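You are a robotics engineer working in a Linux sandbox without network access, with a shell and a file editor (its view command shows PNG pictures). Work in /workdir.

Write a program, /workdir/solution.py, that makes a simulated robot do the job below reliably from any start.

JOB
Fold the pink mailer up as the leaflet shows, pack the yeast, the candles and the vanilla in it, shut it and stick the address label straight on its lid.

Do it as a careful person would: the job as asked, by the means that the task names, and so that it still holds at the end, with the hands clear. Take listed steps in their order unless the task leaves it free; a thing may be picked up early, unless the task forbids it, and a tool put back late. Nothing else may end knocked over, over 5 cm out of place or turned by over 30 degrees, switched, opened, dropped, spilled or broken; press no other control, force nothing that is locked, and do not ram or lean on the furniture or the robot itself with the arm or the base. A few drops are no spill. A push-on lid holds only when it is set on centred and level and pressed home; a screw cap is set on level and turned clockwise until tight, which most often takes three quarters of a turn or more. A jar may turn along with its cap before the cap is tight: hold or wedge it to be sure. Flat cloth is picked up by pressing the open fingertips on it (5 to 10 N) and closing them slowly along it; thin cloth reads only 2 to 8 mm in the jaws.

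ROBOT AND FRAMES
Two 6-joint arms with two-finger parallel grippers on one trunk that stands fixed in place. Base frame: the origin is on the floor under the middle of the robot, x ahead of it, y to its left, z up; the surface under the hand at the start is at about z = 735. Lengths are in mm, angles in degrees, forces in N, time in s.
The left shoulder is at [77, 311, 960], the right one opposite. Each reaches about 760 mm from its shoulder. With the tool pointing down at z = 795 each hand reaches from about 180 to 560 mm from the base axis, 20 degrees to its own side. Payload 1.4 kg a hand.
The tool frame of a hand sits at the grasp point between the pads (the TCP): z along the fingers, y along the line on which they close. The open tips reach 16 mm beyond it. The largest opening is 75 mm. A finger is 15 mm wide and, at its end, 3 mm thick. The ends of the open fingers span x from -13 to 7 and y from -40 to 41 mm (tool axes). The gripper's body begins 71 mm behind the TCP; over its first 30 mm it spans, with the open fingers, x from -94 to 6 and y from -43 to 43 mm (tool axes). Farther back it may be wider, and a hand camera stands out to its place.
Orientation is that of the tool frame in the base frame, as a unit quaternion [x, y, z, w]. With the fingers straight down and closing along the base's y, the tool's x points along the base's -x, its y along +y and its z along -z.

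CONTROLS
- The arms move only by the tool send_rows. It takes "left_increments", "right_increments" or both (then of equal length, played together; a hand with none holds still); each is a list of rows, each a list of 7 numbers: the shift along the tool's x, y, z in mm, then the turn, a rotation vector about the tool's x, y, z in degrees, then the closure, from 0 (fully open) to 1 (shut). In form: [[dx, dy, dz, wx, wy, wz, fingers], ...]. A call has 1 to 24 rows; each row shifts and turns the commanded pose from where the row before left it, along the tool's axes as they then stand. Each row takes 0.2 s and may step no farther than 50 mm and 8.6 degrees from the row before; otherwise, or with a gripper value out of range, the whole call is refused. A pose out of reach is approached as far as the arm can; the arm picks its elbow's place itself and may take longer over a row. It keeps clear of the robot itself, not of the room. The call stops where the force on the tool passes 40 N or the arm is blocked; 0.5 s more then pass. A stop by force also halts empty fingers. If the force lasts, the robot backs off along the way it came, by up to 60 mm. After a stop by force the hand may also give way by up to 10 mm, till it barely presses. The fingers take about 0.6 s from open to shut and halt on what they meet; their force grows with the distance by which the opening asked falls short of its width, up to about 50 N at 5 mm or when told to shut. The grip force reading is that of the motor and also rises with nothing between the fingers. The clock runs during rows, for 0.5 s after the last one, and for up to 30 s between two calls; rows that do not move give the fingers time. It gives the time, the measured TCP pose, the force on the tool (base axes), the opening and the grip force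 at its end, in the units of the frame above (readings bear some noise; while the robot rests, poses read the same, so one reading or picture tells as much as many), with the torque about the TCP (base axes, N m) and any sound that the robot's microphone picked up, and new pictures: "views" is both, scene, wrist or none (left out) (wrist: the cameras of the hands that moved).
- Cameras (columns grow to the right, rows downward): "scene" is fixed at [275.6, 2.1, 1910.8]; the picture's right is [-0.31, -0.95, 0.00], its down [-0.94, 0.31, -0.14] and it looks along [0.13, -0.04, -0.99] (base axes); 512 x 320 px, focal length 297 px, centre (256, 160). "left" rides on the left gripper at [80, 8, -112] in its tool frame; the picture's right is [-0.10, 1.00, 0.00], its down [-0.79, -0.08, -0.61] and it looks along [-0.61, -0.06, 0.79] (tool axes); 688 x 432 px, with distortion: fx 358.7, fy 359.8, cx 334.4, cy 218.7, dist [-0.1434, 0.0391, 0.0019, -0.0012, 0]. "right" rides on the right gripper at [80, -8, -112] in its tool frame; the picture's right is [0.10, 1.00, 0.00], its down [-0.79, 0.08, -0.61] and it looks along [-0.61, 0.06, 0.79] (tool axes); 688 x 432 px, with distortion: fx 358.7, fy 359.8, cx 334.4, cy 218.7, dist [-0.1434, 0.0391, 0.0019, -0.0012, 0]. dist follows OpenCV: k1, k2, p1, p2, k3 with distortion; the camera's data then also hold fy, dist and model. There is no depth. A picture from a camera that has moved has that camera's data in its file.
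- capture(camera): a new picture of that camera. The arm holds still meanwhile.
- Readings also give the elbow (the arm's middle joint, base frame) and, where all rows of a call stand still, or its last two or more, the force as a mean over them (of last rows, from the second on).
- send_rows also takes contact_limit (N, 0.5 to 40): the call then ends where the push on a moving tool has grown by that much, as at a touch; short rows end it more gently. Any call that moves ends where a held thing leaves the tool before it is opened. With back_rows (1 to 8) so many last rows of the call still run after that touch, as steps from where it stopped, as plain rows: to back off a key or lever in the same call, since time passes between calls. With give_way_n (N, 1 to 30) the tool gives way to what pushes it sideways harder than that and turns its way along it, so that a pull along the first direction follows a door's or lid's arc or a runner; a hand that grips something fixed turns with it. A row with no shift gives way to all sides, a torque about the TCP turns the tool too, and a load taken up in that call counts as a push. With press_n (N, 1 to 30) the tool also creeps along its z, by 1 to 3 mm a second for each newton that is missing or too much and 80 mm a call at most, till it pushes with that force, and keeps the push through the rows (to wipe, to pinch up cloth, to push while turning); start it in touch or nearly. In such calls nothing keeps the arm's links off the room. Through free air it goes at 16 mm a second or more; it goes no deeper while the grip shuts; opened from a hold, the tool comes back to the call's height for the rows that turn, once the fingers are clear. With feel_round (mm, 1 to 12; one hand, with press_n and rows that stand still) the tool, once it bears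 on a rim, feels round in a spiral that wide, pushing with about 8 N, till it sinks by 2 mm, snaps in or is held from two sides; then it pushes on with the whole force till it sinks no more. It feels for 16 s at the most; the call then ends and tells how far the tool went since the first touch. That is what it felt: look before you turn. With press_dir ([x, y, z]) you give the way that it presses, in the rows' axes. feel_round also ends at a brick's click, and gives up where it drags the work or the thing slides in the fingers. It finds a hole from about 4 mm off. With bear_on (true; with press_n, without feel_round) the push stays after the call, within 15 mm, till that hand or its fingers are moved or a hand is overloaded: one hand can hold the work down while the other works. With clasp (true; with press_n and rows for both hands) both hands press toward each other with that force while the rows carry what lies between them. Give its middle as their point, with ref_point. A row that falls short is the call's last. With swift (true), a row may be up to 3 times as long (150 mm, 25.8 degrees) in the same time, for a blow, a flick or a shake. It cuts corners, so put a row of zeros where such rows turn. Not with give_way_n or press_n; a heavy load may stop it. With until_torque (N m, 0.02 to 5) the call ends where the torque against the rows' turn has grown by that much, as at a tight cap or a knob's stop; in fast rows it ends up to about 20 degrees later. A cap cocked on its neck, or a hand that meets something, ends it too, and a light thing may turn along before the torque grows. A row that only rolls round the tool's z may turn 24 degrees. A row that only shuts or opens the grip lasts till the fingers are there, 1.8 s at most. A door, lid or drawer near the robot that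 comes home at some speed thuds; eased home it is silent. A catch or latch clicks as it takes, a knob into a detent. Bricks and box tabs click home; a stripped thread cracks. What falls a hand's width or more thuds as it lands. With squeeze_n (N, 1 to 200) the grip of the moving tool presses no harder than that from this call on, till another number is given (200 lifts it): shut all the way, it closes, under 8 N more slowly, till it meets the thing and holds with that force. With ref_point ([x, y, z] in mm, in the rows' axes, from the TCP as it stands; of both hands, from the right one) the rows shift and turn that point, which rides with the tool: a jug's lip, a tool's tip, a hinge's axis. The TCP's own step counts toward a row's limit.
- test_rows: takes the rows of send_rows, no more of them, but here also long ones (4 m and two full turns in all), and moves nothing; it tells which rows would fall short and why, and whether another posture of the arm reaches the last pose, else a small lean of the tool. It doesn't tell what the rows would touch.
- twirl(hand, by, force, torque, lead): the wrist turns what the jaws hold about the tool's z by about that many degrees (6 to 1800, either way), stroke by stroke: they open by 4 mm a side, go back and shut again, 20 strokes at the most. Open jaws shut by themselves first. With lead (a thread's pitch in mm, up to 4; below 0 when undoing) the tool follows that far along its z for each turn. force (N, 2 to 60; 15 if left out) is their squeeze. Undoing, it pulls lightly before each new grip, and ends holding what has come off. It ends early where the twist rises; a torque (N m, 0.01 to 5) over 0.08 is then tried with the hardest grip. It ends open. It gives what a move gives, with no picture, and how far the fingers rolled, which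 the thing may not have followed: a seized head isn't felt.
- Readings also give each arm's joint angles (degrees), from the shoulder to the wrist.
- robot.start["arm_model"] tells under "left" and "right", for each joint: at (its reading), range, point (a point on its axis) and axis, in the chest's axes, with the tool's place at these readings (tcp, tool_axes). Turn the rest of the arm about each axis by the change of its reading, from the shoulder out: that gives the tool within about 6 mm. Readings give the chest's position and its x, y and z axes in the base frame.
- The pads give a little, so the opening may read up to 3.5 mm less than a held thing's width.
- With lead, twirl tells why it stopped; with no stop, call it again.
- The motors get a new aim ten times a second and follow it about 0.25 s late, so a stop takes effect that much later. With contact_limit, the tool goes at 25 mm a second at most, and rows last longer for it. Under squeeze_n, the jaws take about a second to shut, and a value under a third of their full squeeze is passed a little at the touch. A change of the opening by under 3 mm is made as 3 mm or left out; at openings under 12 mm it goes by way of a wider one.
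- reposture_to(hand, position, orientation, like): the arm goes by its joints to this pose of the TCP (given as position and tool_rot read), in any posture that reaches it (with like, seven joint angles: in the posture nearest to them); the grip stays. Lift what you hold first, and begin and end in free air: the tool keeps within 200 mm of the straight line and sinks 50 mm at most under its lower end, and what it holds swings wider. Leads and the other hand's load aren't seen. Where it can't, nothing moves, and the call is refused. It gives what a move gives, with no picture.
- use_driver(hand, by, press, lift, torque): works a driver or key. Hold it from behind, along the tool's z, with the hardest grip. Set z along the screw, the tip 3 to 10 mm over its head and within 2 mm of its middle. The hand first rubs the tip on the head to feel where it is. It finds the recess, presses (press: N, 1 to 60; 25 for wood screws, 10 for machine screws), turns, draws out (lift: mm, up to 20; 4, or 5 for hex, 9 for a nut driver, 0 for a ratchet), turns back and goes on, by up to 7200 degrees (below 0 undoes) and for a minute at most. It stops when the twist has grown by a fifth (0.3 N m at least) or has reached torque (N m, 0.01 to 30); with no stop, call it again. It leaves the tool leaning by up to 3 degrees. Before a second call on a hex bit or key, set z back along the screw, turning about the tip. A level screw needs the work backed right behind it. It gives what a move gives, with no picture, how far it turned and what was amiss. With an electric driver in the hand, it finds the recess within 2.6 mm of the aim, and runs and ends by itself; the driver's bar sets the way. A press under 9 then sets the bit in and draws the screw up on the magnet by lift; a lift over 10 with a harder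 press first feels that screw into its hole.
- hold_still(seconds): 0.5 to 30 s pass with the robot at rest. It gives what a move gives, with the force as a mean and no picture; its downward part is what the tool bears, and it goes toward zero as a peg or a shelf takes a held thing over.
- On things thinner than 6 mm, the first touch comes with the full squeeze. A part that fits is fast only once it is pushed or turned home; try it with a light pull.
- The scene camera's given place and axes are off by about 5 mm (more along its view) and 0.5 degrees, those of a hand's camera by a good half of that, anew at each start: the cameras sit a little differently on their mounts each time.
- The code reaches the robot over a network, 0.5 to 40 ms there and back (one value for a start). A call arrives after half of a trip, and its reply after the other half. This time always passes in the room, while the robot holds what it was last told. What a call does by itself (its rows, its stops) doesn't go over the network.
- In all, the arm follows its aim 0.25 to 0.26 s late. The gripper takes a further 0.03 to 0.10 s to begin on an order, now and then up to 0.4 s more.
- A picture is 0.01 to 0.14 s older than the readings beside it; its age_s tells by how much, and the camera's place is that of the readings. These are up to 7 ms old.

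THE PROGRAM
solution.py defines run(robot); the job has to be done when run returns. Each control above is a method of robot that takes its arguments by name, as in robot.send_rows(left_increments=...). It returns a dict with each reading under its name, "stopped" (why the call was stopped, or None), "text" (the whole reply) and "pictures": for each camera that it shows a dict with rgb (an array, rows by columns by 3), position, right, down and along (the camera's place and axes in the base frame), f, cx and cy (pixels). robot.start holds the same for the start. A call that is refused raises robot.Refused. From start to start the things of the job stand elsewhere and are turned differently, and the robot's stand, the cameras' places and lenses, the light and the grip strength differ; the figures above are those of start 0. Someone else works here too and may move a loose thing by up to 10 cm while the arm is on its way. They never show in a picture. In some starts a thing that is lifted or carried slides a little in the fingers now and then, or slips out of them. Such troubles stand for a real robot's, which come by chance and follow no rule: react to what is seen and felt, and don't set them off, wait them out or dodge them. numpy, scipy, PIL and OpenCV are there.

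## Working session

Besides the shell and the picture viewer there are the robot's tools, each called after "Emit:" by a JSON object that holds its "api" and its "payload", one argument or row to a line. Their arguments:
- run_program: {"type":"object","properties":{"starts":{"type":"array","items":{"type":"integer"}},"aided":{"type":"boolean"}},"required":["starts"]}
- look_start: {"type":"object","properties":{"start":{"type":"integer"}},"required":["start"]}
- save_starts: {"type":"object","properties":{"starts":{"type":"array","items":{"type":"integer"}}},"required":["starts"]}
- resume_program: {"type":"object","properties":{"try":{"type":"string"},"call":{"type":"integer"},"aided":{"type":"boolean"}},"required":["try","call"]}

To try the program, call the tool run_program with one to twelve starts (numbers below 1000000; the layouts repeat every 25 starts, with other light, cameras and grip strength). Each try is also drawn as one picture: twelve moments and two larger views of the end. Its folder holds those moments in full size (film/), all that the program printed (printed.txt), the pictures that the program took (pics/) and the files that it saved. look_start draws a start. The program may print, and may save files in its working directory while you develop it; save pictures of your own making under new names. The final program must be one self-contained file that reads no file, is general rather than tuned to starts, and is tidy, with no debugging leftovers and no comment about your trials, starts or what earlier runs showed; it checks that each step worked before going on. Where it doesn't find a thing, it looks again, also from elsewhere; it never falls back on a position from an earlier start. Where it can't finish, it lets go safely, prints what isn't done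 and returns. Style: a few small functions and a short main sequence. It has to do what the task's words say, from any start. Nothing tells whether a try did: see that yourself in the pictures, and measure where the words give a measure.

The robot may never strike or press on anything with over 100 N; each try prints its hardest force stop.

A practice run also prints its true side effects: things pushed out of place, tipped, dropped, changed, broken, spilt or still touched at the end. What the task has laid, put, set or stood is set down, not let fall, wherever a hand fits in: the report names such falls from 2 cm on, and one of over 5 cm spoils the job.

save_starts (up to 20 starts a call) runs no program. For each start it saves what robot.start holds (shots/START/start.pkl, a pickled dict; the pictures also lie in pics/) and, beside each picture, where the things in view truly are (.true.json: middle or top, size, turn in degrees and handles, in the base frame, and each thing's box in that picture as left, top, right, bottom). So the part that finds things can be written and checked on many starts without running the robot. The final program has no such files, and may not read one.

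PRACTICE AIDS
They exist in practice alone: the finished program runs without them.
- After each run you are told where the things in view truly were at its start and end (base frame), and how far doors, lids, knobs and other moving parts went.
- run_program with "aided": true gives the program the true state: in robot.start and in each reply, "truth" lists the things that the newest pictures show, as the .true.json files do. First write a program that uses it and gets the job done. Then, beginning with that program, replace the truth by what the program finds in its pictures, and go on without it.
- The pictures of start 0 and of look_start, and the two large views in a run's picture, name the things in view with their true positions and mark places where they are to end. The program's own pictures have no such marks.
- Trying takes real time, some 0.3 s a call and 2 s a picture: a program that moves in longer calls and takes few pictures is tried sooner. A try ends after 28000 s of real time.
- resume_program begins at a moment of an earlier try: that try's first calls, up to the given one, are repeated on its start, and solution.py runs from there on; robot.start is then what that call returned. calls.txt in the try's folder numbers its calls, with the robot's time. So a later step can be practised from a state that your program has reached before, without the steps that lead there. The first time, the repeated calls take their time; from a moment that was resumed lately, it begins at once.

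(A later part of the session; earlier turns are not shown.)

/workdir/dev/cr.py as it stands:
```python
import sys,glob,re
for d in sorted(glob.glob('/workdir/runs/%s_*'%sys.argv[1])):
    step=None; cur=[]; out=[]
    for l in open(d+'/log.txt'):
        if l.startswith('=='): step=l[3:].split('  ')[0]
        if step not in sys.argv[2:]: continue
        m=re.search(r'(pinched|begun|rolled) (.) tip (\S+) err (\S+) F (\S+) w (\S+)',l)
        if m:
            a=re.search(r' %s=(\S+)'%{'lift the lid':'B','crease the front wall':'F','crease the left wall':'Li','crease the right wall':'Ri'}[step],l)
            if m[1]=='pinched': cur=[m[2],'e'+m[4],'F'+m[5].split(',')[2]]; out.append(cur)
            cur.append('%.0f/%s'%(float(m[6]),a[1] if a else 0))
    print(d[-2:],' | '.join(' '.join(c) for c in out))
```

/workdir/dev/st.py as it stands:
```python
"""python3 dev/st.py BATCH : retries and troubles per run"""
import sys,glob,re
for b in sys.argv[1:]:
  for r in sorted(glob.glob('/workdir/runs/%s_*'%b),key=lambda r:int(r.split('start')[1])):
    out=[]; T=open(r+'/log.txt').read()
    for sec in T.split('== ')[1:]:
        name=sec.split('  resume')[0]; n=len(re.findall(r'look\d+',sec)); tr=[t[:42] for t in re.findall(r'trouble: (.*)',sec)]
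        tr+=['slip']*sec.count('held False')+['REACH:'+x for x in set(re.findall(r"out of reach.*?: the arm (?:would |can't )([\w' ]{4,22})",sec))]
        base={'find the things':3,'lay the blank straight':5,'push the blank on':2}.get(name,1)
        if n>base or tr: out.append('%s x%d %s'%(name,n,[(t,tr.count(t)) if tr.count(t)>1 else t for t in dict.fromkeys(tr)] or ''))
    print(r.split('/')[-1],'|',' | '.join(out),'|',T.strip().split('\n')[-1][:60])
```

Emit:
{"api": "run_program", "payload": {
  "starts": [50,52,63,70,46],
  "aided": true
}}

```text
start 50: the program ran to its end; ended at 605 s after 379 calls; force stops 0; side effects: none; picture: runs/094_start50/film.png
truly, at the start (base frame, mm): pink mailer middle [450.0, -136.0, 736.0], turned -52.0 degrees; yeast middle [465.0, 204.0, 745.0], turned 171.0 degrees; pink mailer inside top [454.0, -133.0, 738.0], turned -52.0 degrees; candles middle [534.0, 195.0, 744.0], turned -178.0 degrees; vanilla middle [336.0, 235.0, 744.0], turned 178.0 degrees; address label middle [385.0, -446.0, 810.0], turned -125.0 degrees; pink mailer front wall middle [375.0, -195.0, 736.0], turned to 0.0 degrees (shut 90.0, open 0.0); pink mailer left front ear middle [300.0, -97.0, 736.0], turned to -0.0 degrees (shut 90.0, open 0.0); pink mailer right front ear middle [451.0, -291.0, 736.0], turned to -0.0 degrees (shut 90.0, open 0.0); pink mailer left outer wall middle [369.0, -31.0, 736.0], turned to 0.0 degrees (shut 90.0, open 0.0); pink mailer right outer wall middle [532.0, -241.0, 736.0], turned to 0.0 degrees (shut 90.0, open 0.0); pink mailer left wall top middle [345.0, -1.0, 736.0], turned to 0.0 degrees (shut 90.0, open 0.0); pink mailer back wall middle [526.0, -77.0, 736.0], turned to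 -0.0 degrees (shut 90.0, open 0.0); pink mailer right wall top middle [555.0, -270.0, 736.0], turned to 0.0 degrees (shut 90.0, open 0.0); pink mailer left inner wall middle [322.0, 28.0, 736.0], turned to 0.0 degrees (shut 90.0, open 0.0); pink mailer left back ear middle [450.0, 19.0, 736.0], turned to 0.0 degrees (shut 90.0, open 0.0)
truly, at the end (base frame, mm): pink mailer middle [385.0, -41.0, 737.0], turned -82.0 degrees; yeast middle [527.0, 312.0, 745.0], turned -90.0 degrees; pink mailer inside top [389.0, -40.0, 738.0], turned -82.0 degrees; candles middle [635.0, 284.0, 744.0], turned -90.0 degrees; vanilla middle [429.0, 311.0, 744.0], turned -89.0 degrees; address label middle [385.0, -446.0, 810.0], turned -125.0 degrees; pink mailer left inner wall middle [355.0, 163.0, 749.0], turned to 21.2 degrees (shut 90.0, open 0.0); pink mailer right inner wall middle [415.0, -244.0, 749.0], turned to 21.1 degrees (shut 90.0, open 0.0); pink mailer left wall top middle [360.0, 128.0, 737.0], turned to 0.1 degrees (shut 90.0, open 0.0); pink mailer right front ear middle [309.0, -176.0, 737.0], turned to 0.3 degrees (shut 90.0, open 0.0); pink mailer right wall top middle [410.0, -210.0, 737.0], turned to 0.2 degrees (shut 90.0, open 0.0); pink mailer left outer wall middle [366.0, 91.0, 737.0], turned to 0.1 degrees (shut 90.0, open 0.0); pink mailer left front ear middle [274.0, 67.0, 737.0], turned to 0.0 degrees (shut 90.0, open 0.0); label feeder middle [418.0, -470.0, 772.0], turned -125.0 degrees; pink mailer right outer wall middle [405.0, -172.0, 737.0], turned to 0.0 degrees (shut 90.0, open 0.0); pink mailer left back ear middle [452.0, 93.0, 759.0], turned to 0.0 degrees (shut 90.0, open 0.0)
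truly, parts that move: pink mailer front wall turns from 90 (shut) to 0 (open) degrees: 0 at the start, 0 to 0 on the way, 0 at the end; pink mailer left front ear turns from 90 (shut) to 0 (open) degrees: -0 at the start, -0 to -0 on the way, 0 at the end; pink mailer right front ear turns from 90 (shut) to 0 (open) degrees: -0 at the start, -0 to 0.3 on the way, 0.3 at the end; pink mailer left outer wall turns from 90 (shut) to 0 (open) degrees: 0 at the start, 0 to 0.1 on the way, 0.1 at the end; pink mailer right outer wall turns from 90 (shut) to 0 (open) degrees: 0 at the start, 0 to 0.3 on the way, 0 at the end; pink mailer left wall top turns from 90 (shut) to 0 (open) degrees: 0 at the start, 0 to 0.2 on the way, 0.1 at the end; pink mailer back wall turns from 90 (shut) to 0 (open) degrees: -0 at the start, -0 to 94.5 on the way, 42.9 at the end; pink mailer right wall top turns from 90 (shut) to 0 (open) degrees: 0 at the start, 0 to 0.2 on the way, 0.2 at the end

start 52: the program ran to its end; ended at 586 s after 376 calls; force stops 0; side effects: none; picture: runs/094_start52/film.png
truly, at the start (base frame, mm): pink mailer middle [309.0, -169.0, 736.0], turned -77.0 degrees; yeast middle [358.0, 117.0, 745.0], turned 114.0 degrees; pink mailer inside top [313.0, -168.0, 738.0], turned -77.0 degrees; candles middle [503.0, 75.0, 744.0], turned 116.0 degrees; vanilla middle [468.0, 225.0, 744.0], turned -129.0 degrees; address label middle [524.0, -518.0, 810.0], turned -114.0 degrees; pink mailer right outer wall middle [339.0, -298.0, 736.0], turned to 0.0 degrees (shut 90.0, open 0.0); pink mailer right wall top middle [348.0, -335.0, 736.0], turned to 0.0 degrees (shut 90.0, open 0.0); pink mailer right back ear middle [429.0,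 -267.0, 736.0], turned to 0.0 degrees (shut 90.0, open 0.0); pink mailer right front ear middle [245.0, -310.0, 736.0], turned to -0.0 degrees (shut 90.0, open 0.0); pink mailer right inner wall middle [356.0, -372.0, 736.0], turned to 0.0 degrees (shut 90.0, open 0.0); pink mailer back wall middle [403.0, -147.0, 736.0], turned to -0.0 degrees (shut 90.0, open 0.0); pink mailer front wall middle [216.0, -190.0, 736.0], turned to 0.0 degrees (shut 90.0, open 0.0); pink mailer left inner wall middle [263.0, 34.0, 736.0], turned to 0.0 degrees (shut 90.0, open 0.0); pink mailer left wall top middle [271.0, -2.0, 736.0], turned to 0.0 degrees (shut 90.0, open 0.0); pink mailer left outer wall middle [279.0, -39.0, 736.0], turned to 0.0 degrees (shut 90.0, open 0.0)
truly, at the end (base frame, mm): pink mailer middle [355.0, -42.0, 737.0], turned -86.0 degrees; yeast middle [494.0, 281.0, 745.0], turned 90.0 degrees; pink mailer inside top [359.0, -42.0, 738.0], turned -86.0 degrees; candles middle [611.0, 279.0, 744.0], turned 90.0 degrees; vanilla middle [403.0, 280.0, 744.0], turned -90.0 degrees; address label middle [524.0, -518.0, 810.0], turned -114.0 degrees; pink mailer left inner wall middle [340.0, 160.0, 754.0], turned to 30.1 degrees (shut 90.0, open 0.0); pink mailer right inner wall middle [370.0, -248.0, 749.0], turned to 21.7 degrees (shut 90.0, open 0.0); pink mailer left wall top middle [342.0, 128.0, 737.0], turned to 0.7 degrees (shut 90.0, open 0.0); pink mailer right wall top middle [367.0, -213.0, 737.0], turned to 0.2 degrees (shut 90.0, open 0.0); pink mailer right front ear middle [269.0, -172.0, 737.0], turned to 0.5 degrees (shut 90.0, open 0.0); pink mailer left outer wall middle [345.0, 90.0, 737.0], turned to 0.1 degrees (shut 90.0, open 0.0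); pink mailer left front ear middle [251.0, 73.0, 737.0], turned to 0.1 degrees (shut 90.0, open 0.0); pink mailer right outer wall middle [364.0, -175.0, 737.0], turned to 0.0 degrees (shut 90.0, open 0.0); pink mailer left back ear middle [431.0, 86.0, 760.0], turned to 0.0 degrees (shut 90.0, open 0.0); pink mailer left lid wing middle [500.0, 81.0, 827.0], turned to 0.1 degrees (shut 90.0, open 0.0)
truly, parts that move: pink mailer right outer wall turns from 90 (shut) to 0 (open) degrees: 0 at the start, -1.4 to 0.1 on the way, 0 at the end; pink mailer right wall top turns from 90 (shut) to 0 (open) degrees: 0 at the start, -0.2 to 1.9 on the way, 0.2 at the end; pink mailer right back ear turns from 90 (shut) to 0 (open) degrees: 0 at the start, 0 to 5.8 on the way, 0.7 at the end; pink mailer right front ear turns from 90 (shut) to 0 (open) degrees: -0 at the start, -0 to 0.6 on the way, 0.5 at the end; pink mailer right inner wall turns from 90 (shut) to 0 (open) degrees: 0 at the start, 0 to 45.4 on the way, 21.7 at the end; pink mailer back wall turns from 90 (shut) to 0 (open) degrees: -0 at the start, -0 to 93.1 on the way, 44.3 at the end; pink mailer front wall turns from 90 (shut) to 0 (open) degrees: 0 at the start, 0 to 0.2 on the way, 0.2 at the end; pink mailer left inner wall turns from 90 (shut) to 0 (open) degrees: 0 at the start, 0 to 59.8 on the way, 30.1 at the end

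start 63: the program ran to its end; ended at 486 s after 315 calls; force stops 0; side effects: none; picture: runs/094_start63/film.png
truly, at the start (base frame, mm): pink mailer middle [372.0, -216.0, 736.0], turned -63.0 degrees; yeast middle [324.0, 123.0, 745.0], turned 178.0 degrees; pink mailer inside top [376.0, -214.0, 738.0], turned -63.0 degrees; candles middle [503.0, 85.0, 744.0], turned 140.0 degrees; vanilla middle [411.0, 217.0, 744.0], turned 141.0 degrees; address label middle [526.0, -568.0, 810.0], turned -94.0 degrees; pink mailer left inner wall middle [277.0, -30.0, 736.0], turned to 0.0 degrees (shut 90.0, open 0.0); pink mailer left wall top middle [294.0, -63.0, 736.0], turned to 0.0 degrees (shut 90.0, open 0.0); pink mailer left outer wall middle [312.0, -97.0, 736.0], turned to 0.0 degrees (shut 90.0, open 0.0); pink mailer left back ear middle [401.0, -63.0, 736.0], turned to 0.0 degrees (shut 90.0, open 0.0); pink mailer left front ear middle [232.0, -150.0, 736.0], turned to -0.0 degrees (shut 90.0, open 0.0); pink mailer front wall middle [287.0, -259.0, 736.0], turned to 0.0 degrees (shut 90.0, open 0.0); pink mailer left lid wing middle [491.0, -28.0, 736.0], turned to 0.0 degrees (shut 90.0, open 0.0); pink mailer right front ear middle [344.0, -368.0, 736.0], turned to -0.0 degrees (shut 90.0, open 0.0); pink mailer right outer wall middle [433.0, -334.0, 736.0], turned to 0.0 degrees (shut 90.0, open 0.0); pink mailer back wall middle [458.0, -172.0, 736.0], turned to -0.0 degrees (shut 90.0, open 0.0)
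truly, at the end (base frame, mm): pink mailer middle [359.0, -42.0, 737.0], turned -85.0 degrees; yeast middle [507.0, 282.0, 745.0], turned -90.0 degrees; pink mailer inside top [363.0, -41.0, 738.0], turned -85.0 degrees; candles middle [614.0, 282.0, 744.0], turned 90.0 degrees; vanilla middle [406.0, 283.0, 744.0], turned 90.0 degrees; address label middle [526.0, -568.0, 810.0], turned -94.0 degrees; pink mailer left inner wall middle [340.0, 163.0, 749.0], turned to 21.6 degrees (shut 90.0, open 0.0); pink mailer right inner wall middle [378.0, -246.0, 749.0], turned to 21.6 degrees (shut 90.0, open 0.0); pink mailer left wall top middle [343.0, 129.0, 737.0], turned to 0.1 degrees (shut 90.0, open 0.0); pink mailer right wall top middle [374.0, -212.0, 737.0], turned to 0.2 degrees (shut 90.0, open 0.0); pink mailer right front ear middle [276.0, -172.0, 737.0], turned to 0.0 degrees (shut 90.0, open 0.0); pink mailer left outer wall middle [347.0, 91.0, 737.0], turned to 0.1 degrees (shut 90.0, open 0.0); pink mailer left front ear middle [253.0, 72.0, 737.0], turned to 0.1 degrees (shut 90.0, open 0.0); pink mailer right outer wall middle [371.0, -174.0, 737.0], turned to 0.0 degrees (shut 90.0, open 0.0); pink mailer left back ear middle [432.0, 88.0, 760.0], turned to 0.0 degrees (shut 90.0, open 0.0); pink mailer left lid wing middle [501.0, 85.0, 827.0], turned to 0.0 degrees (shut 90.0, open 0.0)
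truly, parts that move: pink mailer left inner wall turns from 90 (shut) to 0 (open) degrees: 0 at the start, -0.1 to 44.9 on the way, 21.6 at the end; pink mailer left wall top turns from 90 (shut) to 0 (open) degrees: 0 at the start, 0 to 0.3 on the way, 0.1 at the end; pink mailer left outer wall turns from 90 (shut) to 0 (open) degrees: 0 at the start, -0.1 to 0.1 on the way, 0.1 at the end; pink mailer left back ear turns from 90 (shut) to 0 (open) degrees: 0 at the start, 0 to 0 on the way, 0 at the end; pink mailer left front ear turns from 90 (shut) to 0 (open) degrees: -0 at the start, -0 to 0.1 on the way, 0.1 at the end; pink mailer front wall turns from 90 (shut) to 0 (open) degrees: 0 at the start, 0 to 0.2 on the way, 0.2 at the end; pink mailer left lid wing turns from 90 (shut) to 0 (open) degrees: 0 at the start, 0 to 0 on the way, 0 at the end; pink mailer right front ear turns from 90 (shut) to 0 (open) degrees: -0 at the start, -0 to -0 on the way, 0 at the end

start 70: the program ran to its end; ended at 481 s after 317 calls; force stops 0; side effects: none; picture: runs/094_start70/film.png
truly, at the start (base frame, mm): pink mailer middle [342.0, -192.0, 736.0], turned -112.0 degrees; yeast middle [298.0, 50.0, 745.0], turned -136.0 degrees; pink mailer inside top [346.0, -194.0, 738.0], turned -112.0 degrees; candles middle [451.0, 266.0, 744.0], turned 44.0 degrees; vanilla middle [283.0, 217.0, 744.0], turned 24.0 degrees; address label middle [473.0, -581.0, 810.0], turned -92.0 degrees; pink mailer left front ear middle [300.0, -43.0, 736.0], turned to -0.0 degrees (shut 90.0, open 0.0); pink mailer right outer wall middle [293.0, -316.0, 736.0], turned to 0.0 degrees (shut 90.0, open 0.0); pink mailer front wall middle [253.0, -157.0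, 736.0], turned to 0.0 degrees (shut 90.0, open 0.0); pink mailer back wall middle [431.0, -228.0, 736.0], turned to -0.0 degrees (shut 90.0, open 0.0); pink mailer right front ear middle [209.0, -271.0, 736.0], turned to -0.0 degrees (shut 90.0, open 0.0); pink mailer right back ear middle [384.0, -341.0, 736.0], turned to 0.0 degrees (shut 90.0, open 0.0); pink mailer right wall top middle [279.0, -351.0, 736.0], turned to 0.0 degrees (shut 90.0, open 0.0); pink mailer left wall top middle [406.0, -34.0, 736.0], turned to 0.0 degrees (shut 90.0, open 0.0); pink mailer left inner wall middle [420.0, 1.0, 736.0], turned to 0.0 degrees (shut 90.0, open 0.0); pink mailer left outer wall middle [392.0, -69.0, 736.0], turned to 0.0 degrees (shut 90.0, open 0.0)
truly, at the end (base frame, mm): pink mailer middle [358.0, -50.0, 737.0], turned -88.0 degrees; yeast middle [601.0, 275.0, 745.0], turned -90.0 degrees; pink mailer inside top [362.0, -50.0, 738.0], turned -88.0 degrees; candles middle [409.0, 279.0, 744.0], turned 90.0 degrees; vanilla middle [517.0, 276.0, 744.0], turned 90.0 degrees; address label middle [473.0, -581.0, 810.0], turned -92.0 degrees; pink mailer left inner wall middle [350.0, 155.0, 750.0], turned to 22.3 degrees (shut 90.0, open 0.0); pink mailer right inner wall middle [367.0, -256.0, 749.0], turned to 21.4 degrees (shut 90.0, open 0.0); pink mailer left wall top middle [351.0, 121.0, 737.0], turned to 0.1 degrees (shut 90.0, open 0.0); pink mailer right wall top middle [365.0, -221.0, 737.0], turned to 0.1 degrees (shut 90.0, open 0.0); pink mailer right front ear middle [269.0, -176.0, 737.0], turned to 0.1 degrees (shut 90.0, open 0.0); pink mailer left front ear middle [259.0, 69.0, 737.0], turned to 0.1 degrees (shut 90.0, open 0.0); pink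 mailer left outer wall middle [353.0, 83.0, 737.0], turned to 0.1 degrees (shut 90.0, open 0.0); pink mailer right outer wall middle [364.0, -183.0, 737.0], turned to 0.0 degrees (shut 90.0, open 0.0); pink mailer left back ear middle [439.0, 76.0, 760.0], turned to 0.0 degrees (shut 90.0, open 0.0); pink mailer right back ear middle [448.0, -169.0, 760.0], turned to 1.1 degrees (shut 90.0, open 0.0)
truly, parts that move: pink mailer left front ear turns from 90 (shut) to 0 (open) degrees: -0 at the start, -0 to 0.1 on the way, 0.1 at the end; pink mailer right outer wall turns from 90 (shut) to 0 (open) degrees: 0 at the start, -1.3 to 0.1 on the way, 0 at the end; pink mailer front wall turns from 90 (shut) to 0 (open) degrees: 0 at the start, 0 to 0.1 on the way, 0.1 at the end; pink mailer back wall turns from 90 (shut) to 0 (open) degrees: -0 at the start, -0 to 92.6 on the way, 44.3 at the end; pink mailer right front ear turns from 90 (shut) to 0 (open) degrees: -0 at the start, -0 to 0.1 on the way, 0.1 at the end; pink mailer right back ear turns from 90 (shut) to 0 (open) degrees: 0 at the start, 0 to 4.4 on the way, 1.1 at the end; pink mailer right wall top turns from 90 (shut) to 0 (open) degrees: 0 at the start, 0 to 1.3 on the way, 0.1 at the end; pink mailer left wall top turns from 90 (shut) to 0 (open) degrees: 0 at the start, -0.1 to 0.3 on the way, 0.1 at the end

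start 46: the program ran to its end; ended at 568 s after 377 calls; force stops 0; side effects: none; picture: runs/094_start46/film.png
truly, at the start (base frame, mm): pink mailer middle [421.0, -56.0, 736.0], turned -98.0 degrees; yeast middle [366.0, 287.0, 745.0], turned -111.0 degrees; pink mailer inside top [425.0, -57.0, 738.0], turned -98.0 degrees; candles middle [562.0, 166.0, 744.0], turned -168.0 degrees; vanilla middle [502.0, 378.0, 744.0], turned 163.0 degrees; address label middle [392.0, -428.0, 810.0], turned -68.0 degrees; pink mailer right front ear middle [310.0, -165.0, 736.0], turned to -0.0 degrees (shut 90.0, open 0.0); pink mailer front wall middle [326.0, -43.0, 736.0], turned to 0.0 degrees (shut 90.0, open 0.0); pink mailer right outer wall middle [403.0, -188.0, 736.0], turned to 0.0 degrees (shut 90.0, open 0.0); pink mailer right wall top middle [398.0, -225.0, 736.0], turned to 0.0 degrees (shut 90.0, open 0.0); pink mailer left front ear middle [344.0, 78.0, 736.0], turned to -0.0 degrees (shut 90.0, open 0.0); pink mailer right inner wall middle [393.0, -262.0, 736.0], turned to 0.0 degrees (shut 90.0, open 0.0); pink mailer left outer wall middle [439.0, 76.0, 736.0], turned to 0.0 degrees (shut 90.0, open 0.0); pink mailer right back ear middle [498.0, -190.0, 736.0], turned to 0.0 degrees (shut 90.0, open 0.0); pink mailer back wall middle [516.0, -69.0, 736.0], turned to -0.0 degrees (shut 90.0, open 0.0); pink mailer left wall top middle [444.0, 113.0, 736.0], turned to 0.0 degrees (shut 90.0, open 0.0)
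truly, at the end (base frame, mm): pink mailer middle [384.0, 9.0, 737.0], turned -96.0 degrees; yeast middle [559.0, 334.0, 745.0], turned -90.0 degrees; pink mailer inside top [388.0, 8.0, 738.0], turned -96.0 degrees; candles middle [430.0, 408.0, 744.0], turned -89.0 degrees; vanilla middle [469.0, 334.0, 744.0], turned 90.0 degrees; address label middle [392.0, -428.0, 810.0], turned -68.0 degrees; pink mailer right inner wall middle [364.0, -196.0, 749.0], turned to 21.8 degrees (shut 90.0, open 0.0); pink mailer left inner wall middle [404.0, 213.0, 749.0], turned to 21.8 degrees (shut 90.0, open 0.0); pink mailer right wall top middle [367.0, -162.0, 737.0], turned to -0.1 degrees (shut 90.0, open 0.0); pink mailer left front ear middle [302.0, 140.0, 737.0], turned to 0.1 degrees (shut 90.0, open 0.0); pink mailer left wall top middle [400.0, 179.0, 737.0], turned to 0.1 degrees (shut 90.0, open 0.0); pink mailer right outer wall middle [371.0, -124.0, 737.0], turned to 0.1 degrees (shut 90.0, open 0.0); pink mailer right front ear middle [278.0, -104.0, 737.0], turned to 0.2 degrees (shut 90.0, open 0.0); pink mailer left outer wall middle [397.0, 141.0, 737.0], turned to 0.0 degrees (shut 90.0, open 0.0); label feeder middle [429.0, -413.0, 772.0], turned -68.0 degrees; pink mailer right back ear middle [459.0, -122.0, 757.0], turned to 0.0 degrees (shut 90.0, open 0.0)
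truly, parts that move: pink mailer right front ear turns from 90 (shut) to 0 (open) degrees: -0 at the start, -0 to 0.2 on the way, 0.2 at the end; pink mailer front wall turns from 90 (shut) to 0 (open) degrees: 0 at the start, 0 to 0 on the way, 0 at the end; pink mailer right outer wall turns from 90 (shut) to 0 (open) degrees: 0 at the start, 0 to 0.2 on the way, 0.1 at the end; pink mailer right wall top turns from 90 (shut) to 0 (open) degrees: 0 at the start, -0.2 to 0.3 on the way, -0.1 at the end; pink mailer left front ear turns from 90 (shut) to 0 (open) degrees: -0 at the start, -0 to 0.1 on the way, 0.1 at the end; pink mailer right inner wall turns from 90 (shut) to 0 (open) degrees: 0 at the start, 0 to 46.1 on the way, 21.8 at the end; pink mailer left outer wall turns from 90 (shut) to 0 (open) degrees: 0 at the start, -1.1 to 0 on the way, 0 at the end; pink mailer right back ear turns from 90 (shut) to 0 (open) degrees: 0 at the start, 0 to 0 on the way, 0 at the end
```

```bash
cd /workdir; python3 dev/cr.py 094 'lift the lid'; python3 dev/st.py 094 | cut -c1-200
```

```text
46 l e-0,-0,-2 F24 68/0 57/0 56/0 57/0 55/0 | l e-2,-2,-2 F24 69/0 58/0 55/0 56/0 54/0 | l e-3,2,-1 F22 70/0 70/3 67/7 61/7 61/50
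50 r e-6,2,3 F28 67/0 67/3 66/8 56/0 54/0 | r e-5,0,3 F28 65/0 57/0 56/0 57/0 55/0 | r e2,1,3 F28 66/0 56/0 56/0 56/0 55/0 | r e-1,1,3 F28 60/0 60/4 60/10 60/10 60/54
52 r e-7,2,3 F28 67/0 67/3 67/7 56/0 55/0 | r e-6,2,3 F28 68/0 68/3 68/8 57/0 56/0 | r e-6,2,3 F28 62/0 62/3 62/7 62/8 62/51
63 r e-5,1,-1 F26 65/0 65/3 65/7 62/8 61/51
70 r e-7,1,4 F29 65/0 65/3 65/7 62/8 61/52
094_start46 | lift the lid x3 [('the back wall slipped out of the fingers', 2), ('slip', 2)] | END t=568 M394,14 y-6 t0 Li=22 Ri=22
094_start50 | lift the lid x4 [('the back wall slipped out of the fingers', 3), ('slip', 3)] | END t=605 M396,-50 y9 t0 Li=21 Ri=21
094_start52 | crease the left wall x2  | lift the lid x3 [('the back wall slipped out of the fingers', 2), ('slip', 2)] | END t=586 M360,-38 y4 t0 Li=30 Ri=22
094_start63 |  | END t=486 M364,-48 y6 t0 Li=22 Ri=22
094_start70 |  | END t=481 M365,-43 y3 t0 Li=22 Ri=21
```

```bash
cd /workdir && ls src && wc -l src/* && cat final.sh && cat mk.sh
```

```text
a_core.py
b_blank.py
c2_look.py
c_see.py
d2_set.py
d_fold.py
e_pack.py
f_lid.py
g_label.py
h_main.py
i_run.py
  396 src/a_core.py
   52 src/b_blank.py
  145 src/c2_look.py
  240 src/c_see.py
  144 src/d2_set.py
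  248 src/d_fold.py
  162 src/e_pack.py
  113 src/f_lid.py
   90 src/g_label.py
  202 src/h_main.py
   16 src/i_run.py
 1808 total
#!/bin/sh
# builds the tidy solution.py
cat src/a_core.py src/b_blank.py src/c_see.py src/c2_look.py src/d_fold.py src/d2_set.py src/e_pack.py src/f_lid.py src/g_label.py src/h_main.py src/i_run.py | grep -vE "^ *(show|tab|lab|cart|keep)\(|^ *print\('" > solution.py
python3 -c "compile(open('solution.py').read(),'solution.py','exec')"
#!/bin/sh
# mk.sh "devrun arguments" [extra dev file]
cat src/a_core.py src/b_blank.py src/c_see.py src/c2_look.py src/d_fold.py src/d2_set.py src/e_pack.py src/f_lid.py src/g_label.py src/h_main.py dev/dt.py $2 > solution.py
printf '\n\ndef run(robot):\n    devrun(robot,%s)\n' "$1" >> solution.py
```

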